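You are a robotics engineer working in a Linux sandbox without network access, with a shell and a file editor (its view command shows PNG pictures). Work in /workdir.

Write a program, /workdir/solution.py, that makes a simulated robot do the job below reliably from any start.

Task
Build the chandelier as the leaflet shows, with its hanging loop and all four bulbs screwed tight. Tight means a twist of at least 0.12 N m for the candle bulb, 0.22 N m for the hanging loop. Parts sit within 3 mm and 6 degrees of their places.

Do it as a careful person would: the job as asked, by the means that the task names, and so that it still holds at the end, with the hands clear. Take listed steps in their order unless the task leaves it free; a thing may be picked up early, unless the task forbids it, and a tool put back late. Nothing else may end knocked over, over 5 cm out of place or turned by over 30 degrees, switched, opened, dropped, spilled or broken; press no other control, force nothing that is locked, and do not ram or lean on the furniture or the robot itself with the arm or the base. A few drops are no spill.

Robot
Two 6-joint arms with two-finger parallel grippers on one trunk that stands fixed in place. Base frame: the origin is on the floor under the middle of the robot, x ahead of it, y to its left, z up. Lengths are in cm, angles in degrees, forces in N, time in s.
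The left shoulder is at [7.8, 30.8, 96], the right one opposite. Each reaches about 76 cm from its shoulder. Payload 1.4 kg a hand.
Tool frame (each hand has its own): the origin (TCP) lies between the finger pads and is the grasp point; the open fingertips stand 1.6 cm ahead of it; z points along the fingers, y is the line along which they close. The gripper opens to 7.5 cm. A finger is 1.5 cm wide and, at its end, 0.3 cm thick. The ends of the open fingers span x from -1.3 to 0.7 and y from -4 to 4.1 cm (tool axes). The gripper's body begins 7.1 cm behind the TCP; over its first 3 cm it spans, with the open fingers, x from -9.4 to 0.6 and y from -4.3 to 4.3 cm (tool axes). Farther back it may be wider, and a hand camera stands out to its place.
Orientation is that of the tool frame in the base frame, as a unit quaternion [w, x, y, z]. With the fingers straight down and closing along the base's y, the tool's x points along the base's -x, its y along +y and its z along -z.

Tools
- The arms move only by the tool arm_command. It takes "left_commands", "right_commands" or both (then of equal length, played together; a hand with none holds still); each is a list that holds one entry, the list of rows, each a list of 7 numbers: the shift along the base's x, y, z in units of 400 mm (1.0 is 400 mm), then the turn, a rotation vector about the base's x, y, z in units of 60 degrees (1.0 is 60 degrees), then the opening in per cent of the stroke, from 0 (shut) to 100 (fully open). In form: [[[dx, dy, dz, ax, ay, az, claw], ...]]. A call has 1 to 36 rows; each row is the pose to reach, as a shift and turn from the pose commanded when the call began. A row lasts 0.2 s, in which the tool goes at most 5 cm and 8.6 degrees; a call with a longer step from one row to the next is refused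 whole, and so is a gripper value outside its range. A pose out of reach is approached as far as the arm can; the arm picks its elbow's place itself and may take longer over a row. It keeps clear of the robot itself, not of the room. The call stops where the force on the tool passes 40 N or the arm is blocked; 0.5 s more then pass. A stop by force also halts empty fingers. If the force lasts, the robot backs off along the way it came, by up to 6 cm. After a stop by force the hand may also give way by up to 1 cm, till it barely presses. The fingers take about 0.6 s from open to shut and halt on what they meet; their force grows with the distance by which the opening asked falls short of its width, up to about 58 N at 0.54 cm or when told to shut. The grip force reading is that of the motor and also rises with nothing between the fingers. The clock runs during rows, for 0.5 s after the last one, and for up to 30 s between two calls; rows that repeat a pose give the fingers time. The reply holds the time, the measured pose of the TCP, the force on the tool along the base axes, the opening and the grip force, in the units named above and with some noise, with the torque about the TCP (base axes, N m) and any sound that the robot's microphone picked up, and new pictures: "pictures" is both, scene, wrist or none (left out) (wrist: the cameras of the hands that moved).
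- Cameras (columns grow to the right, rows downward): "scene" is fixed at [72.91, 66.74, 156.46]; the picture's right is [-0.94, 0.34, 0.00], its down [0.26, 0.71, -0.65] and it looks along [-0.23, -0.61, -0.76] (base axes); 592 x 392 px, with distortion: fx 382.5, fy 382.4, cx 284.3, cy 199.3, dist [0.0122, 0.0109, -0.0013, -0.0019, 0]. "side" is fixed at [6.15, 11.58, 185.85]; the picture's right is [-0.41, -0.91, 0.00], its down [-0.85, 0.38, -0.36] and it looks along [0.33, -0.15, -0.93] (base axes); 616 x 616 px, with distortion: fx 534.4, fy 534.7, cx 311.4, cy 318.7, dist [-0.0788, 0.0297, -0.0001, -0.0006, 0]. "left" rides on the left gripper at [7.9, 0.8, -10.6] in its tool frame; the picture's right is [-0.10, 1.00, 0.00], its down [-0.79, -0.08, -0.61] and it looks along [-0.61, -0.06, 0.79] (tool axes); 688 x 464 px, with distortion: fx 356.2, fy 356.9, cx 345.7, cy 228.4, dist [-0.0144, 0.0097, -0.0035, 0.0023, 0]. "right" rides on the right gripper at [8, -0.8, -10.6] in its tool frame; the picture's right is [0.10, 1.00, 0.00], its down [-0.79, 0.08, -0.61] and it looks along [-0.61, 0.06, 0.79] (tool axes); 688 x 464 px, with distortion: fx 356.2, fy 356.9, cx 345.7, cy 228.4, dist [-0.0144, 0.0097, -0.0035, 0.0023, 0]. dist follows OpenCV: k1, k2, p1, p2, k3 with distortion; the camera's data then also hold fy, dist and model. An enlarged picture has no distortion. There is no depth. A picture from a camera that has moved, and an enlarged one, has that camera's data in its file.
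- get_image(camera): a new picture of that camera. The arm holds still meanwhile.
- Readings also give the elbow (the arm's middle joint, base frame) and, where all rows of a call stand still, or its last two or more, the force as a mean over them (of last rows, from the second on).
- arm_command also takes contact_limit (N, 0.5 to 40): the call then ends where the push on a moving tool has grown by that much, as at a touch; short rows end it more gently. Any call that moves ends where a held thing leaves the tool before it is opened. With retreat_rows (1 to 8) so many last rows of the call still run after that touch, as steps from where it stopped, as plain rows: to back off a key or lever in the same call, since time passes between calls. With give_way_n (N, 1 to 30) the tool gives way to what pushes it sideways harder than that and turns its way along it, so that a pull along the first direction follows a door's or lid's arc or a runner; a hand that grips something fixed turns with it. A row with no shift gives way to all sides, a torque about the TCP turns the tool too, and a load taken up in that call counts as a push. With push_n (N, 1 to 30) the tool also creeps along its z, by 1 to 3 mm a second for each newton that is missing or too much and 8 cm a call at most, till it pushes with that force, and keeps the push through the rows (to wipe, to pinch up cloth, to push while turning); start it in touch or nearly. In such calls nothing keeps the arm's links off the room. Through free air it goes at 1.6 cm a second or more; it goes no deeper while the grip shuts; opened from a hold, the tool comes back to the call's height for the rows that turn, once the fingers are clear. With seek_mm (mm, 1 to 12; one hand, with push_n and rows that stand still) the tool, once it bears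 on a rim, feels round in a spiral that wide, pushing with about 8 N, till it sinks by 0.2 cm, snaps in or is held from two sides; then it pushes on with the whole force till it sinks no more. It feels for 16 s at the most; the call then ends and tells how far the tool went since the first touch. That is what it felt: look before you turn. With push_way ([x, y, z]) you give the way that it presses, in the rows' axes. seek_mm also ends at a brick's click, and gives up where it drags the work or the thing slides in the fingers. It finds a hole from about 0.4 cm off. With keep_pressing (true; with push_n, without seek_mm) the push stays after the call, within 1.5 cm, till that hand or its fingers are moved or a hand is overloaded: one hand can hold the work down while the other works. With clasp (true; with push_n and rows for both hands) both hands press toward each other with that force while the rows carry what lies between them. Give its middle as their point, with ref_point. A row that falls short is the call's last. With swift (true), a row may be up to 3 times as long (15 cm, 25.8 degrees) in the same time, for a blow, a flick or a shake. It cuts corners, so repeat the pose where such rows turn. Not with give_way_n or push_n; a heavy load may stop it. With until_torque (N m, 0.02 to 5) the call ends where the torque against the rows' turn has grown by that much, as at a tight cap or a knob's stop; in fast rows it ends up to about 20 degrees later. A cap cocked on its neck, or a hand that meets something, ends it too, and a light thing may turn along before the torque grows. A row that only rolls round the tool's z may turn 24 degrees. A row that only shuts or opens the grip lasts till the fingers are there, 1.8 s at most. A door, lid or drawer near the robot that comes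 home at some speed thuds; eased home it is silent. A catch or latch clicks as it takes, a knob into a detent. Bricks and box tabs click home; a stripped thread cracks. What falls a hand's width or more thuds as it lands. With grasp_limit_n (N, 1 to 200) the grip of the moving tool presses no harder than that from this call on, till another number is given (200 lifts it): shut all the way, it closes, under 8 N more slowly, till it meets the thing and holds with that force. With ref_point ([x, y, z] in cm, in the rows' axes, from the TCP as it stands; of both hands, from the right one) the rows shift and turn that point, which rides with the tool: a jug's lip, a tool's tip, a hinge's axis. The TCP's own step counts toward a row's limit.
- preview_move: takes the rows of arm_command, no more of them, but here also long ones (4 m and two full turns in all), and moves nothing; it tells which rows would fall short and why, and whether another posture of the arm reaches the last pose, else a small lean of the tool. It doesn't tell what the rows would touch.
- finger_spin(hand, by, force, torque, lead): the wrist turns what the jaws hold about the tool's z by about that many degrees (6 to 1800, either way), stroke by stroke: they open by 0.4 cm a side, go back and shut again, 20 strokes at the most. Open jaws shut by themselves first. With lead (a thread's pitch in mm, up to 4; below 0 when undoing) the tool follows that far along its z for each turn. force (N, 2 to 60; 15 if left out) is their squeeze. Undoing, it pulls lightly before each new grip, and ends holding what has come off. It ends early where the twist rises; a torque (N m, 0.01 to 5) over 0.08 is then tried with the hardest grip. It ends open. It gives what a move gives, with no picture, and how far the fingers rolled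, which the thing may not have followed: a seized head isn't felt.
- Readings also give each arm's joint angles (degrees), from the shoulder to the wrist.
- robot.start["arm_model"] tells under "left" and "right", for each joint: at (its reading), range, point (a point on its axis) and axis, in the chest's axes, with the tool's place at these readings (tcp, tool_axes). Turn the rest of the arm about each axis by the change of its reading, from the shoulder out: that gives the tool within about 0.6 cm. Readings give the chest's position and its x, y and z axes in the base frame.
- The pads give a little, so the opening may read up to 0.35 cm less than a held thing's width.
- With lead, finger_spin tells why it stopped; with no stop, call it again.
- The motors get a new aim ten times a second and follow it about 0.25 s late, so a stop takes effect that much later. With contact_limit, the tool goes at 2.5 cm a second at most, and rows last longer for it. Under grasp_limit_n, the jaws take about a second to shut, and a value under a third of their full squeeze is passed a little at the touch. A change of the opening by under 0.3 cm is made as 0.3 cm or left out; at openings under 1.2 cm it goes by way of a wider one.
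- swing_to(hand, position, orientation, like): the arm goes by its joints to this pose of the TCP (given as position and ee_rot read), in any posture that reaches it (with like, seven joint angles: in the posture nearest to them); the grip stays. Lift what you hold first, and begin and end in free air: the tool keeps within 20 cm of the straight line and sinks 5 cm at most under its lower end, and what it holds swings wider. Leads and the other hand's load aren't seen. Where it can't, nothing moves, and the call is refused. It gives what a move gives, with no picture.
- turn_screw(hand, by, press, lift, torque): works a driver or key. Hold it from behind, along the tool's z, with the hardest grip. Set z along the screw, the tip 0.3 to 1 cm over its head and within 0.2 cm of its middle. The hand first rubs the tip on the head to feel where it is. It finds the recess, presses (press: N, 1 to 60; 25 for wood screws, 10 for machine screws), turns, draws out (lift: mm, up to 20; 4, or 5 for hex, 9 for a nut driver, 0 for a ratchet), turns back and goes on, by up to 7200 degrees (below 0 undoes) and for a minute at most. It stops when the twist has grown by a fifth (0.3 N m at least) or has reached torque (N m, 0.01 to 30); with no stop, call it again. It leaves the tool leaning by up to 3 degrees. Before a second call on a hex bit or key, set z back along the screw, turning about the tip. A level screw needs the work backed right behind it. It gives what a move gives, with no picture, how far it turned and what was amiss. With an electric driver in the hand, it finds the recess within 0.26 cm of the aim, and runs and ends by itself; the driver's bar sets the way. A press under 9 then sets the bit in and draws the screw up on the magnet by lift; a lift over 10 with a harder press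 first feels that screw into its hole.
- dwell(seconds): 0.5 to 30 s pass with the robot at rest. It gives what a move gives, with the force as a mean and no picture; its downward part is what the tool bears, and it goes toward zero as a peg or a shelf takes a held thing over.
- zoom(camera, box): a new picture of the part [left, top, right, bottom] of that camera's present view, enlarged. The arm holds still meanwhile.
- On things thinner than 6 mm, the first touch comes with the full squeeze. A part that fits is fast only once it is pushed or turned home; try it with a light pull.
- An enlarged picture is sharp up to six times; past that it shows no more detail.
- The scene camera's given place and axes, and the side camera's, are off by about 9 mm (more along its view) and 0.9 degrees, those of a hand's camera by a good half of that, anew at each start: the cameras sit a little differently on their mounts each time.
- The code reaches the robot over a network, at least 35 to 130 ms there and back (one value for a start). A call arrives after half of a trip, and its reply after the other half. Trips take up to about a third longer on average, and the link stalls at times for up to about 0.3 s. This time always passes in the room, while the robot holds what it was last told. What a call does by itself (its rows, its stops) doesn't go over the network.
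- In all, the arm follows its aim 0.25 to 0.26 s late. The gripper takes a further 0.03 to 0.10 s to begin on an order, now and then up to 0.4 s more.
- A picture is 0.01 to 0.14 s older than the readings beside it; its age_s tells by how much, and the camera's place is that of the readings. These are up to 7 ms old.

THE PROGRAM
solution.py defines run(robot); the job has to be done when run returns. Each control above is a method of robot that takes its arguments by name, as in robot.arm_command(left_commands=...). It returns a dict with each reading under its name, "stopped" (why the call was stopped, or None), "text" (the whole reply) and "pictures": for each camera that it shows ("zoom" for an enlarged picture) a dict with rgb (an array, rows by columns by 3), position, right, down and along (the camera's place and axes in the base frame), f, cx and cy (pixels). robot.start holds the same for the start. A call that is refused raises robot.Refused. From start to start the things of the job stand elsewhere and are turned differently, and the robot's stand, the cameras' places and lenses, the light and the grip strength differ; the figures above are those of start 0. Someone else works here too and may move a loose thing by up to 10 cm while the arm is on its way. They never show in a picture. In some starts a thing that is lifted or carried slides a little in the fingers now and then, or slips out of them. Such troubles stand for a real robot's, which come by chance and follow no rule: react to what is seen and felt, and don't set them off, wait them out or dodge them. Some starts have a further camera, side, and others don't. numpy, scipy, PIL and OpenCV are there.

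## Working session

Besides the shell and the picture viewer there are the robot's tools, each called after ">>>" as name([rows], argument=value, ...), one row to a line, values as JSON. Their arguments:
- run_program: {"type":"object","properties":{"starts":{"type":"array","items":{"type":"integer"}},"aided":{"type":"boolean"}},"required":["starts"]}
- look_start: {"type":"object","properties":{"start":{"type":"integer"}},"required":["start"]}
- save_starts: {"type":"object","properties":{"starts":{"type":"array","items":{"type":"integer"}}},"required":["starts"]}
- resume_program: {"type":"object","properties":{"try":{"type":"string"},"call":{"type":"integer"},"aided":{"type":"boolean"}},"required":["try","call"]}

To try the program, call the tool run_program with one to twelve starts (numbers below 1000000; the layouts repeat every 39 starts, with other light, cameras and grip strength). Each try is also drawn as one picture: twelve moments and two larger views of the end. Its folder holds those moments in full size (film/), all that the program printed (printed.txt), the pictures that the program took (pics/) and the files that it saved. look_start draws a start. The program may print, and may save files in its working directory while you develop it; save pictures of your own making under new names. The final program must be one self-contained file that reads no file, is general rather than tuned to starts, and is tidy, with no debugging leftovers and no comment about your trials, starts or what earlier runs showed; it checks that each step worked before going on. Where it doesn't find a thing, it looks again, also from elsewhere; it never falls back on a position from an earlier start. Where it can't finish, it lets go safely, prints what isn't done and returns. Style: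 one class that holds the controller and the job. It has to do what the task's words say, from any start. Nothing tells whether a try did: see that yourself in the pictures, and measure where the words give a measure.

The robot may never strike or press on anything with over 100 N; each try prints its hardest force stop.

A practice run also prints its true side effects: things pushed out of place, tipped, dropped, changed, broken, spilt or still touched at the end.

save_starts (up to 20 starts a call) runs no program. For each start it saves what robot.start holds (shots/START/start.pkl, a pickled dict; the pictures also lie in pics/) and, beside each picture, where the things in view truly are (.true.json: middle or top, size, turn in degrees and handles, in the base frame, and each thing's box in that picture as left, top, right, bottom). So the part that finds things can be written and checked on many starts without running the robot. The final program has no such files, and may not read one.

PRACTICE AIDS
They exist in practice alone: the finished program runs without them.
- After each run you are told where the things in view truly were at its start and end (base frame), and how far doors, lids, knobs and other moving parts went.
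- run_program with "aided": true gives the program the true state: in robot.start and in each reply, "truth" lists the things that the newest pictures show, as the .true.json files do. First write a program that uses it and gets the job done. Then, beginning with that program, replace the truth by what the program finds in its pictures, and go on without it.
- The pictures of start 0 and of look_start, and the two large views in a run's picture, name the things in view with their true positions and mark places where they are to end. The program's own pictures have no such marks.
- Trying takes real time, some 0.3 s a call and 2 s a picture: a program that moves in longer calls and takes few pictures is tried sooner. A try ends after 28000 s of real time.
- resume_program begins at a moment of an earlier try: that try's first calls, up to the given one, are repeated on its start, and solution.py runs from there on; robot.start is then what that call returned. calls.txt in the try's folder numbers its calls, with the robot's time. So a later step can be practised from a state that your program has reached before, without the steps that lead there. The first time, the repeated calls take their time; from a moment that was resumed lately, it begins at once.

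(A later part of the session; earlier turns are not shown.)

View /workdir/dev/m1.png

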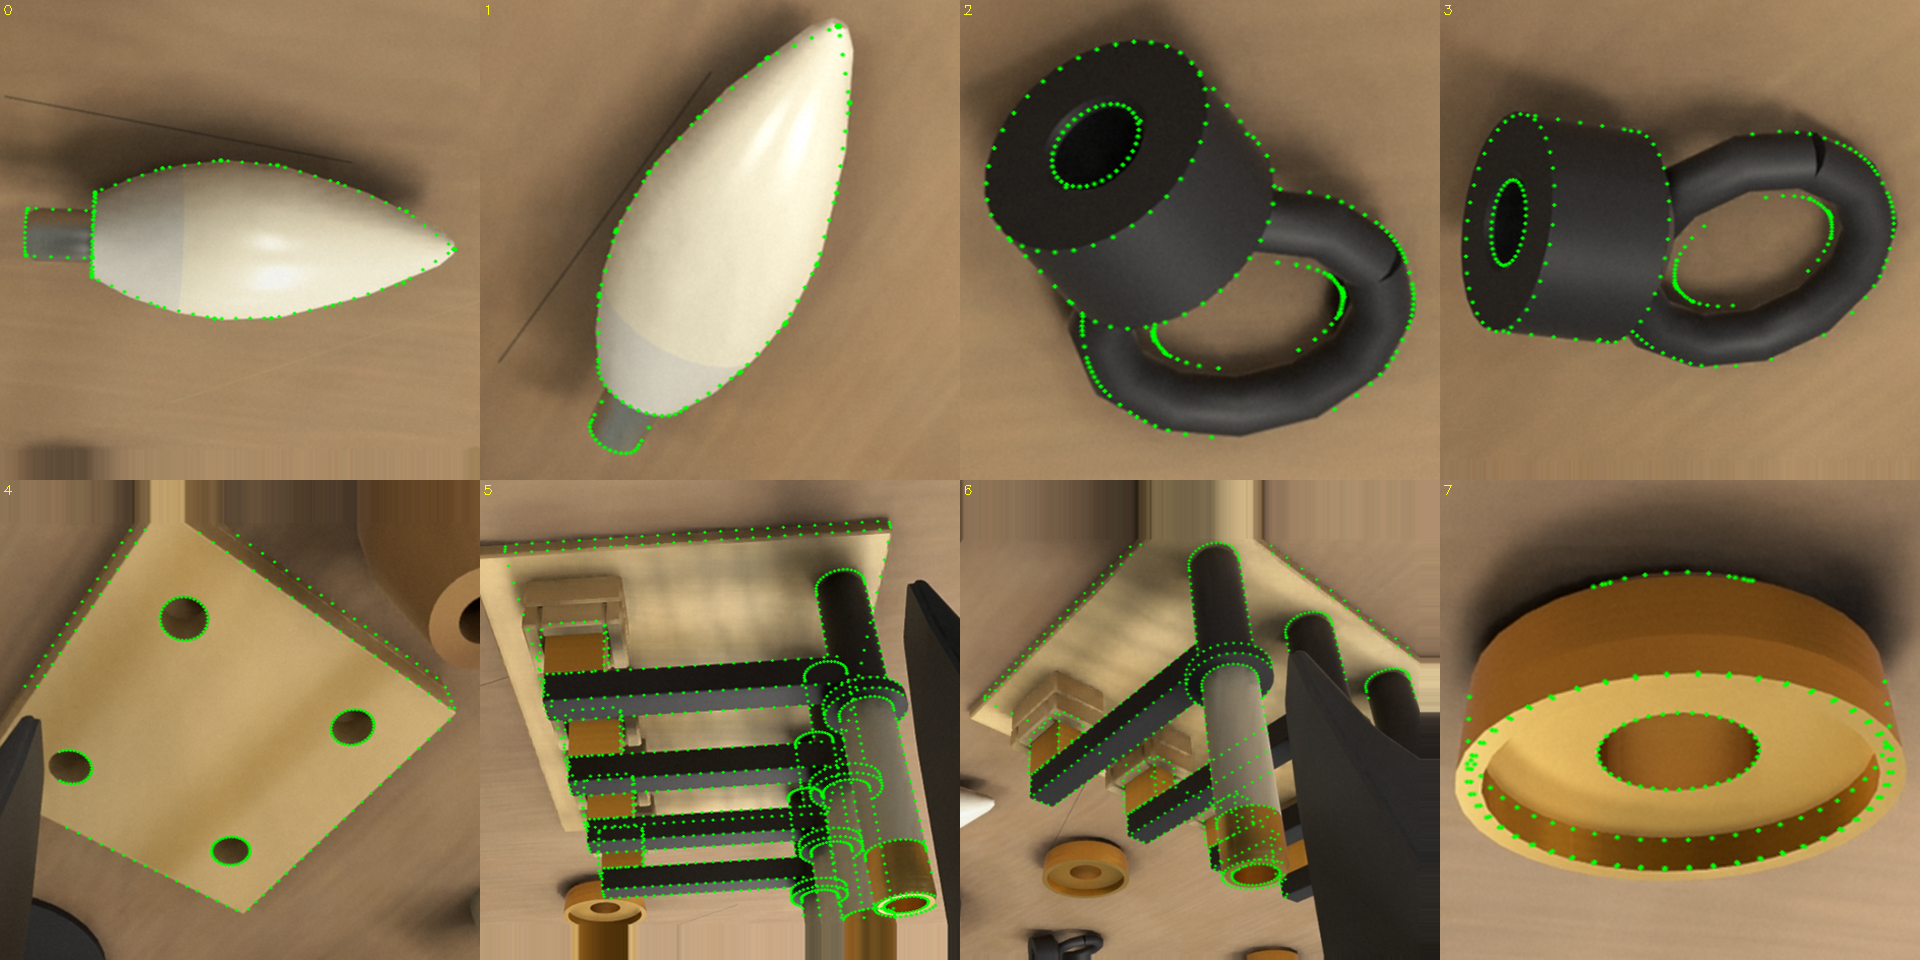

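```bash
cd /workdir; ls -la . src dev runs; wc -l src/* dev/*.py
```

```text
.:
total 36
drwxr-xr-x  8 agent agent 4096 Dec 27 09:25 .
drwxr-xr-x 22 root  root  4096 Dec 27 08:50 ..
drwxr-xr-x  3 agent agent 4096 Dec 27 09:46 dev
drwxr-xr-x  2 agent agent 4096 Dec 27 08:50 pics
drwxr-xr-x  9 agent agent 4096 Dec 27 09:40 runs
drwxr-xr-x 42 agent agent 4096 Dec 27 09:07 shots
-rw-r--r--  1 agent agent 2378 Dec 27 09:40 solution.py
drwxr-xr-x  2 agent agent 4096 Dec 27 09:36 src
drwxr-xr-x  3 agent agent 4096 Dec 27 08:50 start0

dev:
total 193904
drwxr-xr-x 3 agent agent      4096 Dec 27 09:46 .
drwxr-xr-x 8 agent agent      4096 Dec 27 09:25 ..
-rw-r--r-- 1 agent agent      1687 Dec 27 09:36 CAL.pkl
-rw-r--r-- 1 agent agent      1382 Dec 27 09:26 P.json
-rw-r--r-- 1 agent agent      2072 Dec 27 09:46 P2.json
drwxr-xr-x 2 agent agent      4096 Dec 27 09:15 __pycache__
-rw-r--r-- 1 agent agent    162636 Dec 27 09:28 cal1.pkl
-rw-r--r-- 1 agent agent      2713 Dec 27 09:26 cal1.py
-rw-r--r-- 1 agent agent    182833 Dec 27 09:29 cal1b.pkl
-rw-r--r-- 1 agent agent      1775 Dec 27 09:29 cal2.py
-rw-r--r-- 1 agent agent      2472 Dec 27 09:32 cal3.py
-rw-r--r-- 1 agent agent      1373 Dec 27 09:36 cal4.py
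-rw-r--r-- 1 agent agent      1176 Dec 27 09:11 e1.py
-rw-r--r-- 1 agent agent      1517 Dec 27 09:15 e2.py
-rw-r--r-- 1 agent agent      2378 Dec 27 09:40 e3.py
-rw-r--r-- 1 agent agent      1579 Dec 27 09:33 fr1.py
-rw-r--r-- 1 agent agent      1332 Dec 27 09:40 h1.py
-rw-r--r-- 1 agent agent       404 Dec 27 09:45 h2.py
-rw-r--r-- 1 agent agent      3939 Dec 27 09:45 h3.py
-rw-r--r-- 1 agent agent      1642 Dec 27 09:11 kin0.py
-rw-r--r-- 1 agent agent      3467 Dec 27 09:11 lib.py
-rw-r--r-- 1 agent agent   2096826 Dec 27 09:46 m1.png
-rw-r--r-- 1 agent agent   3172315 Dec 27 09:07 m2.png
-rw-r--r-- 1 agent agent 192836883 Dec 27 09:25 meas1.pkl
-rw-r--r-- 1 agent agent      3490 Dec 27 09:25 meas1.py
-rw-r--r-- 1 agent agent       834 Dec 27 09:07 mont.py
-rw-r--r-- 1 agent agent      3109 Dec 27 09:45 shapes0.py
-rw-r--r-- 1 agent agent       983 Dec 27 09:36 vis.py

runs:
total 36
drwxr-xr-x 9 agent agent 4096 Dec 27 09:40 .
drwxr-xr-x 8 agent agent 4096 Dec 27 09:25 ..
drwxr-xr-x 4 agent agent 4096 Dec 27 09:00 002_start0
drwxr-xr-x 4 agent agent 4096 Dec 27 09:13 004_start0
drwxr-xr-x 4 agent agent 4096 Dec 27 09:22 005_start0
drwxr-xr-x 4 agent agent 4096 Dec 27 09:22 005_start11
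drwxr-xr-x 4 agent agent 4096 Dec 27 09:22 005_start6
drwxr-xr-x 4 agent agent 4096 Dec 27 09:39 006_start0
drwxr-xr-x 4 agent agent 4096 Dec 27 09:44 007_start0

src:
total 36
drwxr-xr-x 2 agent agent 4096 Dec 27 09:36 .
drwxr-xr-x 8 agent agent 4096 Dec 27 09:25 ..
-rw-r--r-- 1 agent agent 1936 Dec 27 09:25 a_geom.py
-rw-r--r-- 1 agent agent 6929 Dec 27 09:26 b_shape.py
-rw-r--r-- 1 agent agent 6871 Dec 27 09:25 c_see.py
-rw-r--r-- 1 agent agent 5130 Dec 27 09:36 d_arm.py
   73 src/a_geom.py
  136 src/b_shape.py
  138 src/c_see.py
  110 src/d_arm.py
   49 dev/cal1.py
   32 dev/cal2.py
   43 dev/cal3.py
   24 dev/cal4.py
   27 dev/e1.py
   33 dev/e2.py
   54 dev/e3.py
   23 dev/fr1.py
   22 dev/h1.py
    8 dev/h2.py
   52 dev/h3.py
   26 dev/kin0.py
   66 dev/lib.py
   64 dev/meas1.py
   18 dev/mont.py
   37 dev/shapes0.py
   19 dev/vis.py
 1054 total
```

```bash
cd /workdir; cat src/a_geom.py src/b_shape.py src/c_see.py src/d_arm.py
```

```text
import itertools
from types import SimpleNamespace as Record

import cv2
import numpy as np
from scipy.spatial import ConvexHull
from scipy.spatial.transform import Rotation

# ---------------------------------------------------------------- poses

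X, Y, Z = np.eye(3)
DOWN = np.diag([-1.0, 1.0, -1.0])


def turn(vector):
    """Rotation matrix of a rotation vector in degrees."""
    return cv2.Rodrigues(np.radians(np.asarray(vector, float)))[0]


def turn_of(matrix):
    """Rotation vector in degrees of a rotation matrix."""
    return np.degrees(Rotation.from_matrix(matrix[:3, :3]).as_rotvec())


def pose(place=(0, 0, 0), axes=None):
    result = np.eye(4)
    result[:3, 3] = place
    if axes is not None:
        result[:3, :3] = axes
    return result


def inverse(frame):
    return pose(-frame[:3, :3].T @ frame[:3, 3], frame[:3, :3].T)


def carry(frame, points):
    return np.asarray(points, float) @ frame[:3, :3].T + frame[:3, 3]


def nudge(frame, step):
    """Shift a frame by step[:3] and turn it about its own origin by step[3:], both in outer axes."""
    return pose(frame[:3, 3] + step[:3], turn(step[3:]) @ frame[:3, :3])


def gap(frame, reference):
    """The step that nudges the reference onto the frame."""
    return np.r_[frame[:3, 3] - reference[:3, 3], turn_of(frame[:3, :3] @ reference[:3, :3].T)]


def length(vector):
    return float(np.linalg.norm(vector))


def unit(vectors):
    vectors = np.asarray(vectors, float)
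    return vectors / np.maximum(np.linalg.norm(vectors, axis=-1, keepdims=True), 1e-12)


def heading(vector):
    return float(np.degrees(np.arctan2(vector[1], vector[0])))


def wrap(angle, period=360.0):
    return (angle + period / 2) % period - period / 2


def swing(start, end):
    """The least rotation that takes one direction to another."""
    axis = np.cross(start, end)
    return turn(unit(axis) * np.degrees(np.arctan2(length(axis), np.dot(start, end))))


# ---------------------------------------------------------------- shapes

CELL = 0.025


def ring(radius, z, count=None):
    """Edge samples (point, tangent, way out of the material) of a circle about z."""
    count = count or int(np.clip(round(radius) * 12 + 24, 28, 84))
    angle = np.arange(count) * 2 * np.pi / count
    out = np.c_[np.cos(angle), np.sin(angle), np.zeros(count)]
    return np.c_[radius * out + z * Z, np.cross(Z, out), out]


def line(start, end, out, count):
    share = (np.arange(count)[:, None] + 0.7) / (count + 0.4)
    start, end = np.asarray(start, float), np.asarray(end, float)
    return np.c_[start + share * (end - start), np.tile(np.r_[unit(end - start), out], (count, 1))]


def lathe(profile, creases, frame=None):
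    """A solid of revolution. Its (r, z) profile runs anticlockwise; creases number its sharp corners."""
    frame = np.eye(4) if frame is None else frame
    profile = np.array(profile, float)
    sides = np.roll(profile, -1, 0) - profile
    normals = unit(np.c_[sides[:, 1], -sides[:, 0]])
    edges, flanks = [np.zeros((0, 9))], []
    for i in creases:
        edge = ring(*profile[i])
        out = unit(normals[i] + normals[i - 1])
        edge[:, 6:] = out[0] * edge[:, 6:] + out[1] * Z
        edges.append(edge)
    for corner, side, normal in zip(profile, sides, normals):
        if abs(normal[0]) > 0.2 and corner[0] + side[0] / 2 > 1e-6:
            count = int(np.clip(round(length(side) * 3), 1, 24))
            flanks += [np.r_[corner + side * (k + 0.5) / count, normal] for k in range(count)]
    for i in set(range(len(profile))) - set(creases):
        bend = np.degrees(np.arcsin(normals[i - 1, 0] * normals[i, 1] - normals[i - 1, 1] * normals[i, 0]))
        if profile[i, 0] > 0.2 and 6 < bend < 50:
            shares = np.linspace(0, 1, int(bend / 3) + 2)[1:-1]
            flanks += [np.r_[profile[i], unit(normals[i - 1] * (1 - k) + normals[i] * k)] for k in shares]
    low = profile[:, 1].min() - 2 * CELL
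    cells = (profile - [0, low]) / CELL
    mask = np.zeros((int(cells[:, 1].max()) + 4, int(cells[:, 0].max()) + 4), np.uint8)
    cv2.fillPoly(mask, [np.round(cells * 16).astype(np.int32)], 1, shift=4)
    edges = np.vstack(edges)
    edges = np.c_[carry(frame, edges[:, :3]), edges[:, 3:6] @ frame[:3, :3].T, edges[:, 6:] @ frame[:3, :3].T]
    body = Record(frame=frame, back=inverse(frame), flanks=np.array(flanks), low=low, mask=mask > 0, profile=profile)
    return Record(edges=edges, lathes=[body], hulls=[])


def hull(corners):
    """A convex solid that hides and bumps, without edges to look for."""
    corners = np.array(corners, float)
    planes = ConvexHull(corners).equations
    planes = planes[np.unique(planes.round(4), axis=0, return_index=True)[1]]
    return Record(edges=np.zeros((0, 9)), lathes=[], hulls=[Record(planes=planes, corners=corners)])


def box(low, high, spacing=0.4):
    corners = np.array(list(itertools.product(*zip(low, high))), float)
    signs = np.array(list(itertools.product((-1, 1), repeat=3)))
    edges = []
    for a, b in itertools.combinations(range(8), 2):
        if np.abs(signs[a] - signs[b]).sum() == 2:
            count = int(np.clip(round(length(corners[a] - corners[b]) / spacing), 3, 24))
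            edges.append(line(corners[a], corners[b], unit(signs[a] + signs[b]), count))
    return Record(edges=np.vstack(edges), lathes=[], hulls=hull(corners).hulls)


def marks(*edges, frame=None):
    """Edges drawn on a face: the rim of a pocket or a change of colour."""
    frame = np.eye(4) if frame is None else frame
    edges = np.vstack(edges)
    edges = np.c_[carry(frame, edges[:, :3]), edges[:, 3:6] @ frame[:3, :3].T, edges[:, 6:] @ frame[:3, :3].T]
    return Record(edges=edges, lathes=[], hulls=[])


def union(*shapes):
    return Record(edges=np.vstack([s.edges for s in shapes]),
                  lathes=[body for s in shapes for body in s.lathes],
                  hulls=[body for s in shapes for body in s.hulls])


def hides(shape, points, eye):
    """Which points the shape hides from the eye, all in the shape's frame."""
    hidden = np.zeros(len(points), bool)
    for body in shape.hulls:
        depth = points @ body.planes[:, :3].T + body.planes[:, 3]
        rate = (eye - points) @ body.planes[:, :3].T
        cross = -depth / np.where(np.abs(rate) < 1e-9, 1e-9, rate)
        hidden |= np.where(rate < 0, cross, 0).max(1).clip(0) < np.where(rate >= 0, cross, 1).min(1).clip(None, 1)
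    for body in shape.lathes:
        start = carry(body.back, points)
        way = unit(carry(body.back, eye) - start)
        radius, height = body.mask.shape[1] * CELL, body.mask.shape[0] * CELL
        flat = np.maximum((way[:, :2] ** 2).sum(1), 1e-9)
        nearest = -(start[:, :2] * way[:, :2]).sum(1) / flat
        inside = radius ** 2 - ((start[:, :2] + nearest[:, None] * way[:, :2]) ** 2).sum(1)
        half = np.sqrt(np.maximum(inside, 0) / flat)
        slope = np.where(np.abs(way[:, 2]) < 1e-9, 1e-9, way[:, 2])
        ends = np.sort((body.low + np.array([0, height]) - start[:, 2:]) / slope[:, None], 1)
        enter = np.maximum(np.maximum(nearest - half, ends[:, 0]), 0)
        leave = np.minimum(nearest + half, ends[:, 1])
        some = np.flatnonzero((leave > enter) & ~hidden)
        along = enter[some, None] + (leave - enter)[some, None] * np.linspace(0.01, 0.99, 40)
        probe = start[some, None] + along[..., None] * way[some, None]
        column = np.minimum(np.hypot(probe[..., 0], probe[..., 1]) / CELL + 0.5, body.mask.shape[1] - 1).astype(int)
        row = np.clip((probe[..., 2] - body.low) / CELL + 0.5, 0, body.mask.shape[0] - 1).astype(int)
        hidden[some] = body.mask[row, column].any(1)
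    return hidden


def contour(shape, eye):
    """Points on the shape's edges and outline, the normals of their planes of sight, and which are seen."""
    edges = shape.edges
    points, outs = [edges[:, :3]], [edges[:, 6:]]
    normals = [unit(np.cross(edges[:, 3:6], edges[:, :3] - eye))]
    valid = [np.ones(len(edges), bool)]
    for body in shape.lathes:
        local = carry(body.back, eye)
        r, z, nr, nz = body.flanks.T
        cosine = (nr * r - nz * (local[2] - z)) / (nr * max(length(local[:2]), 1e-6))
        for sign in (1, -1):
            angle = np.arctan2(local[1], local[0]) + sign * np.arccos(np.clip(cosine, -1, 1))
            c, s = np.cos(angle), np.sin(angle)
            normal = np.c_[nr * c, nr * s, nz] @ body.frame[:3, :3].T
            points.append(carry(body.frame, np.c_[r * c, r * s, z]))
            normals.append(normal)
            outs.append(normal)
            valid.append(np.abs(cosine) < 0.98)
    points, normals, outs, valid = map(np.concatenate, (points, normals, outs, valid))
    normals *= np.where((normals * outs).sum(1) < 0, -1, 1)[:, None]
    valid[valid] = ~hides(shape, (points + 0.05 * outs)[valid], eye)
    return points, normals, valid


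# ---------------------------------------------------------------- pictures

CHANNELS = np.array([[0.33, 0.45, 0.22], [0.9, -0.9, 0.0], [0.4, 0.4, -0.8]], np.float32)


def view_of(picture):
    """A picture as an ideal pinhole view in lightness and two colour differences."""
    rgb = picture["rgb"]
    f, cx, cy = picture["f"], picture["cx"], picture["cy"]
    if picture.get("dist") is not None:
        lens = np.array([[f, 0, cx], [0, picture.get("fy", f), cy], [0, 0, 1]])
        ideal = np.array([[f, 0, cx], [0, f, cy], [0, 0, 1]])
        maps = cv2.initUndistortRectifyMap(lens, np.array(picture["dist"], float), None, ideal,
                                           rgb.shape[1::-1], cv2.CV_32FC1)
        rgb = cv2.remap(rgb, *maps, cv2.INTER_CUBIC, borderMode=cv2.BORDER_REPLICATE)
    u, _, v = np.linalg.svd(np.array([picture["right"], picture["down"], picture["along"]], float).T)
    tones = cv2.GaussianBlur(rgb.astype(np.float32), (0, 0), 0.8) @ CHANNELS.T
    return Record(rgb=rgb, tones=tones, f=f, centre=np.array([cx, cy]), size=np.array(rgb.shape[1::-1]),
                  frame=pose(picture["position"], u @ v), blockers=[], maps={})


def project(view, points):
    """Pixels and depths of points given in the frame that the view's pose is given in."""
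    local = carry(inverse(view.frame), points)
    depth = np.maximum(local[..., 2], 0.5)
    return view.centre + view.f * local[..., :2] / depth[..., None], local[..., 2]


def ground(view, pixels, z):
    """Where the rays through the pixels come down to the height z."""
    pixels = np.asarray(pixels, float)
    rays = np.concatenate([(pixels - view.centre) / view.f, np.ones(pixels.shape[:-1] + (1,))], -1)
    rays = rays @ view.frame[:3, :3].T
    eye = view.frame[:3, 3]
    return eye + rays * ((z - eye[2]) / np.minimum(rays[..., 2:], -1e-3))


def in_sight(view, points, own=None, border=4):
    """Which points lie in the picture and behind none of the view's blockers."""
    pixels, depth = project(view, points)
    seen = (depth > 2) & (pixels > border).all(1) & (pixels < view.size - 1 - border).all(1)
    for blocker in view.blockers:
        if blocker is not own and seen.any():
            back = inverse(blocker.frame)
            seen[seen] = ~hides(blocker.shape, carry(back, points[seen]), carry(back, view.frame[:3, 3]))
    return seen


def outline(view, shape, frame, own=None):
    """The visible edge samples of a shape at a pose: their places in the shape, pixels and normals."""
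    points, normals, valid = contour(shape, carry(inverse(frame), view.frame[:3, 3]))
    valid[valid] = in_sight(view, carry(frame, points[valid]), own)
    pixels, depth = project(view, carry(frame, points[valid]))
    across = unit((normals[valid] @ frame[:3, :3].T @ view.frame[:3, :3])[:, :2])
    return Record(points=points[valid], pixels=pixels, across=across, depth=depth, valid=valid)


def sample(image, pixels):
    pixels = np.asarray(pixels, np.float32)
    return cv2.remap(image, pixels[..., 0], pixels[..., 1], cv2.INTER_LINEAR, borderMode=cv2.BORDER_REPLICATE)


def snap(view, drawn, reach):
    """For each drawn sample, the offset to the likeliest edge within reach (pixels) and its clearness (0 to 1)."""
    stride = max(0.5, reach / 10)
    count = int(np.ceil(reach / stride)) + 2
    offsets = np.arange(-count, count + 1) * stride
    tones = blurred(view, stride * 0.9)
    pixels = drawn.pixels[:, None] + offsets[None, :, None] * drawn.across[:, None]
    along = (drawn.across @ [[0, 1], [-1, 0]])[:, None] * max(1.5, stride * 1.5)
    profile = (sample(tones, pixels) + sample(tones, pixels + along) + sample(tones, pixels - along)) / 3
    slope = np.linalg.norm(profile[:, 2:] - profile[:, :-2], axis=2) / (2 * stride)
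    clear = slope * max(1.0, stride) / (profile[:, 1:-1, 0] + 40) / 0.02
    clear = clear ** 2 / (1 + clear ** 2)
    middle = slope[:, 1:-1]
    peaks = (middle >= slope[:, 2:]) & (middle > slope[:, :-2])
    nearness = np.exp(-0.5 * (offsets[2:-2] / (0.6 * reach)) ** 2)
    best = (peaks * np.sqrt(middle) * clear[:, 1:-1] * nearness).argmax(1)
    rows = np.arange(len(best))
    before, at, after = slope[rows, best], slope[rows, best + 1], slope[rows, best + 2]
    fraction = np.clip(0.5 * (before - after) / np.minimum(before - 2 * at + after, -1e-6), -0.5, 0.5)
    return offsets[best + 2] + fraction * stride, clear[rows, best + 1] * peaks[rows, best]


def blurred(view, sigma):
    level = int(round(np.log2(max(sigma, 0.5))))
    if level < 0:
        return view.tones
    if level not in view.maps:
        view.maps[level] = cv2.GaussianBlur(view.tones, (0, 0), 2.0 ** level)
    return view.maps[level]


def edge_maps(view, shrink):
    """How clear an edge the shrunken picture has at each pixel, for eight directions."""
    key = ("edges", shrink)
    if key not in view.maps:
        tones = view.tones
        if shrink > 1:
            tones = cv2.resize(tones, None, fx=1 / shrink, fy=1 / shrink, interpolation=cv2.INTER_AREA)
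        dx, dy = (cv2.Sobel(tones, cv2.CV_32F, k, 1 - k) / 8 / (tones[..., :1] + 40) for k in (1, 0))
        xx, xy, yy = (dx * dx).sum(2), (dx * dy).sum(2), (dy * dy).sum(2)
        power = xx + yy + 1e-9
        clear = power / (power + 0.025 ** 2)
        maps = []
        for angle in np.arange(8) * np.pi / 8:
            c, s = np.float32(np.cos(angle)), np.float32(np.sin(angle))
            agree = (c * c * xx + 2 * c * s * xy + s * s * yy) / power
            maps.append(clear * (agree ** 4 - 0.27))
        view.maps[key] = np.array(maps)
    return view.maps[key]


def slide(view, drawn, reach, shrink):
    """The shift in pixels that lays the drawn edges best on the picture's, and how well."""
    maps = edge_maps(view, shrink)
    reach = int(np.ceil(reach / shrink))
    maps = np.pad(maps, ((0, 0), (reach + 1, reach + 1), (reach + 1, reach + 1)))
    cells = np.round((drawn.pixels + 0.5) / shrink + 0.5).astype(int)
    ways = np.round(np.arctan2(drawn.across[:, 1], drawn.across[:, 0]) / np.pi * 8).astype(int) % 8
    side = 2 * reach + 1
    score = np.zeros((side, side), np.float32)
    for (u, v), way in zip(cells, ways):
        score += maps[way, v:v + side, u:u + side]
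    away = np.hypot(*np.mgrid[-reach:reach + 1, -reach:reach + 1]) / reach
    score = score / len(cells) * (1 - 0.2 * away ** 2)
    v, u = np.unravel_index(score.argmax(), score.shape)
    return np.array([u - reach, v - reach], float) * shrink, float(score.max())


def leverage(view, points, across, pivot):
    """How far the samples move along their normals (pixels) for a nudge about the pivot."""
    local = carry(inverse(view.frame), points)
    pull = np.c_[across, -(across * local[:, :2]).sum(1) / local[:, 2]] * (view.f / local[:, 2:])
    pull = pull @ view.frame[:3, :3].T
    return np.c_[pull, np.radians(np.cross(points - pivot, pull))]


# ---------------------------------------------------------------- the arms

SIDE = {"left": 1, "right": -1}
OTHER = {"left": "right", "right": "left"}
LOWEST = np.array([-148.0, -88.0, 24.0, -88.0, 2.0, -118.0])
HIGHEST = np.array([173.0, 118.0, 175.0, 88.0, 178.0, 118.0])
UPPER_ARM, FOREARM, WRIST, HAND = 26.4, np.array([24.5, 0.0, 6.0]), 7.41, np.array([4.4, 0.0, 16.62])
STROKE = 7.5
# The errors of an arm: joint zeros (6), shift (3) and tilt (2) of its foot, sag of the pitch joints (3),
# play of the first joint, shift (3) and turn (3) of the camera on its mount.
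ERROR_MEAN = np.r_[np.zeros(11), 0.04, 0.1, 0.2, 0.135, np.zeros(6)]
ERROR_SPREAD = np.r_[0.5, 0.8, 1.2, 1.8, 1.4, 2.2, 0.8, 0.4, 0.5, 0.5, 1.2, 0.03, 0.1, 0.2, 0.02,
                     0.45, 0.45, 0.45, 0.35, 0.35, 0.35]


def about(axis, angles):
    """Rotation matrices about the x (0), y (1) or z (2) axis for an array of angles."""
    angles = np.radians(np.asarray(angles, float))
    result = np.zeros(angles.shape + (3, 3))
    i, j = (axis + 1) % 3, (axis + 2) % 3
    result[..., axis, axis] = 1
    result[..., i, i] = result[..., j, j] = np.cos(angles)
    result[..., j, i] = np.sin(angles)
    result[..., i, j] = -np.sin(angles)
    return result


def poses(places, axes):
    places, axes = np.asarray(places, float), np.asarray(axes, float)
    result = np.zeros(np.broadcast_shapes(places.shape[:-1], axes.shape[:-2]) + (4, 4))
    result[..., :3, :3], result[..., :3, 3], result[..., 3, 3] = axes, places, 1
    return result


def foot(hand):
    return np.array([6.0, 30.0 * SIDE[hand], 96.0])


def links(hand, joints):
    """The frames of upper arm, forearm, wrist and tool for joint angles (any leading dimensions)."""
    q = np.moveaxis(np.asarray(joints, float), -1, 0)
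    side = SIDE[hand]
    slew = about(2, -side * q[0])
    upper = slew @ about(1, q[1])
    fore = upper @ about(1, q[2] - 90)
    wrist = fore @ about(1, q[3] - 90)
    tool = wrist @ about(0, side * (q[4] - 90)) @ about(2, side * q[5]) @ DOWN
    shoulder = foot(hand) + 2.0 * slew[..., 0]
    elbow = shoulder + UPPER_ARM * upper[..., 2]
    pitch = elbow + fore @ FOREARM
    knuckle = pitch - WRIST * wrist[..., 2]
    return poses(shoulder, upper), poses(elbow, fore), poses(pitch, wrist), poses(knuckle + tool @ HAND, tool)


def joints_for(hand, tool):
    """Joint angles for tool poses; past the arm's reach the elbow's angle falls below its range."""
    side = SIDE[hand]
    knuckle = tool[..., :3, 3] - tool[..., :3, :3] @ HAND - foot(hand)
    slew = np.degrees(np.arctan2(knuckle[..., 1], knuckle[..., 0]))
    local = about(2, -slew) @ tool[..., :3, :3] @ DOWN
    pitch = np.arctan2(local[..., 0, 2], local[..., 2, 2])
    yaw = -np.arcsin(np.clip(local[..., 1, 2], -1, 1))
    roll = np.arctan2(local[..., 1, 0], local[..., 1, 1])
    out = np.hypot(knuckle[..., 0], knuckle[..., 1]) - 2.0 + WRIST * np.sin(pitch)
    up = knuckle[..., 2] + WRIST * np.cos(pitch)
    span = np.hypot(out, up)
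    cosine = (UPPER_ARM ** 2 + span ** 2 - FOREARM @ FOREARM) / (2 * UPPER_ARM * span)
    lean = np.arctan2(out, up) - np.arccos(np.clip(cosine, -1, 1))
    fore = np.arctan2(FOREARM[2], FOREARM[0]) - np.arctan2(up - UPPER_ARM * np.cos(lean), out - UPPER_ARM * np.sin(lean))
    angles = np.degrees([lean, fore - lean, pitch - fore, side * yaw, side * roll])
    return np.stack([-side * slew, angles[0], wrap(angles[1]) + 90, wrap(angles[2] + 90), angles[3] + 90, angles[4]], -1)


def joint_room(joints):
    return np.minimum(joints - LOWEST, HIGHEST - joints).min(-1)


def joint_errors(hand, joints, errors, play):
    """How far the joints truly stand from their readings."""
    upper, fore, wrist, tool = links(hand, joints)
    places = [frame[..., :3, 3] for frame in (upper, fore, wrist)] + [tool[..., :3, 3] - tool[..., :3, :3] @ (HAND - 3 * Z)]
    out = [(place * about(2, -SIDE[hand] * joints[..., 0])[..., 0]).sum(-1) * 0.098 for place in places]
    masses = [(1.4, (out[0] + out[1]) / 2), (0.9, (out[1] + out[2]) / 2), (0.4, out[2]), (0.9, out[3])]
    result = np.zeros(np.shape(joints)) + errors[:6]
    result[..., 0] -= errors[14] * play
    for k, first in enumerate((0, 1, 3)):
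        result[..., k + 1] += errors[11 + k] * sum(mass * (place - out[k]) for mass, place in masses[first:])
    return result


def foot_error(hand, errors):
    return nudge(pose(foot(hand)), np.r_[errors[6:11], 0]) @ pose(-foot(hand))


def true_tool(hand, joints, errors, play=0.0):
    """Where the tool truly is at these joint readings."""
    return foot_error(hand, errors) @ links(hand, joints + joint_errors(hand, joints, errors, play))[3]


def readings_for(hand, tool, errors, play=0.0):
    """The joint readings at which the tool truly has these poses."""
    joints = joints_for(hand, inverse(foot_error(hand, errors)) @ tool)
    return joints - joint_errors(hand, joints - errors[:6], errors, play)


def aim(yaw, tilt=0.0, lean=0.0):
    """Tool axes: fingers down, tilted forward along the heading yaw, and leant about that heading."""
    return about(2, yaw) @ about(0, lean) @ about(1, -np.asarray(tilt)) @ DOWN
```

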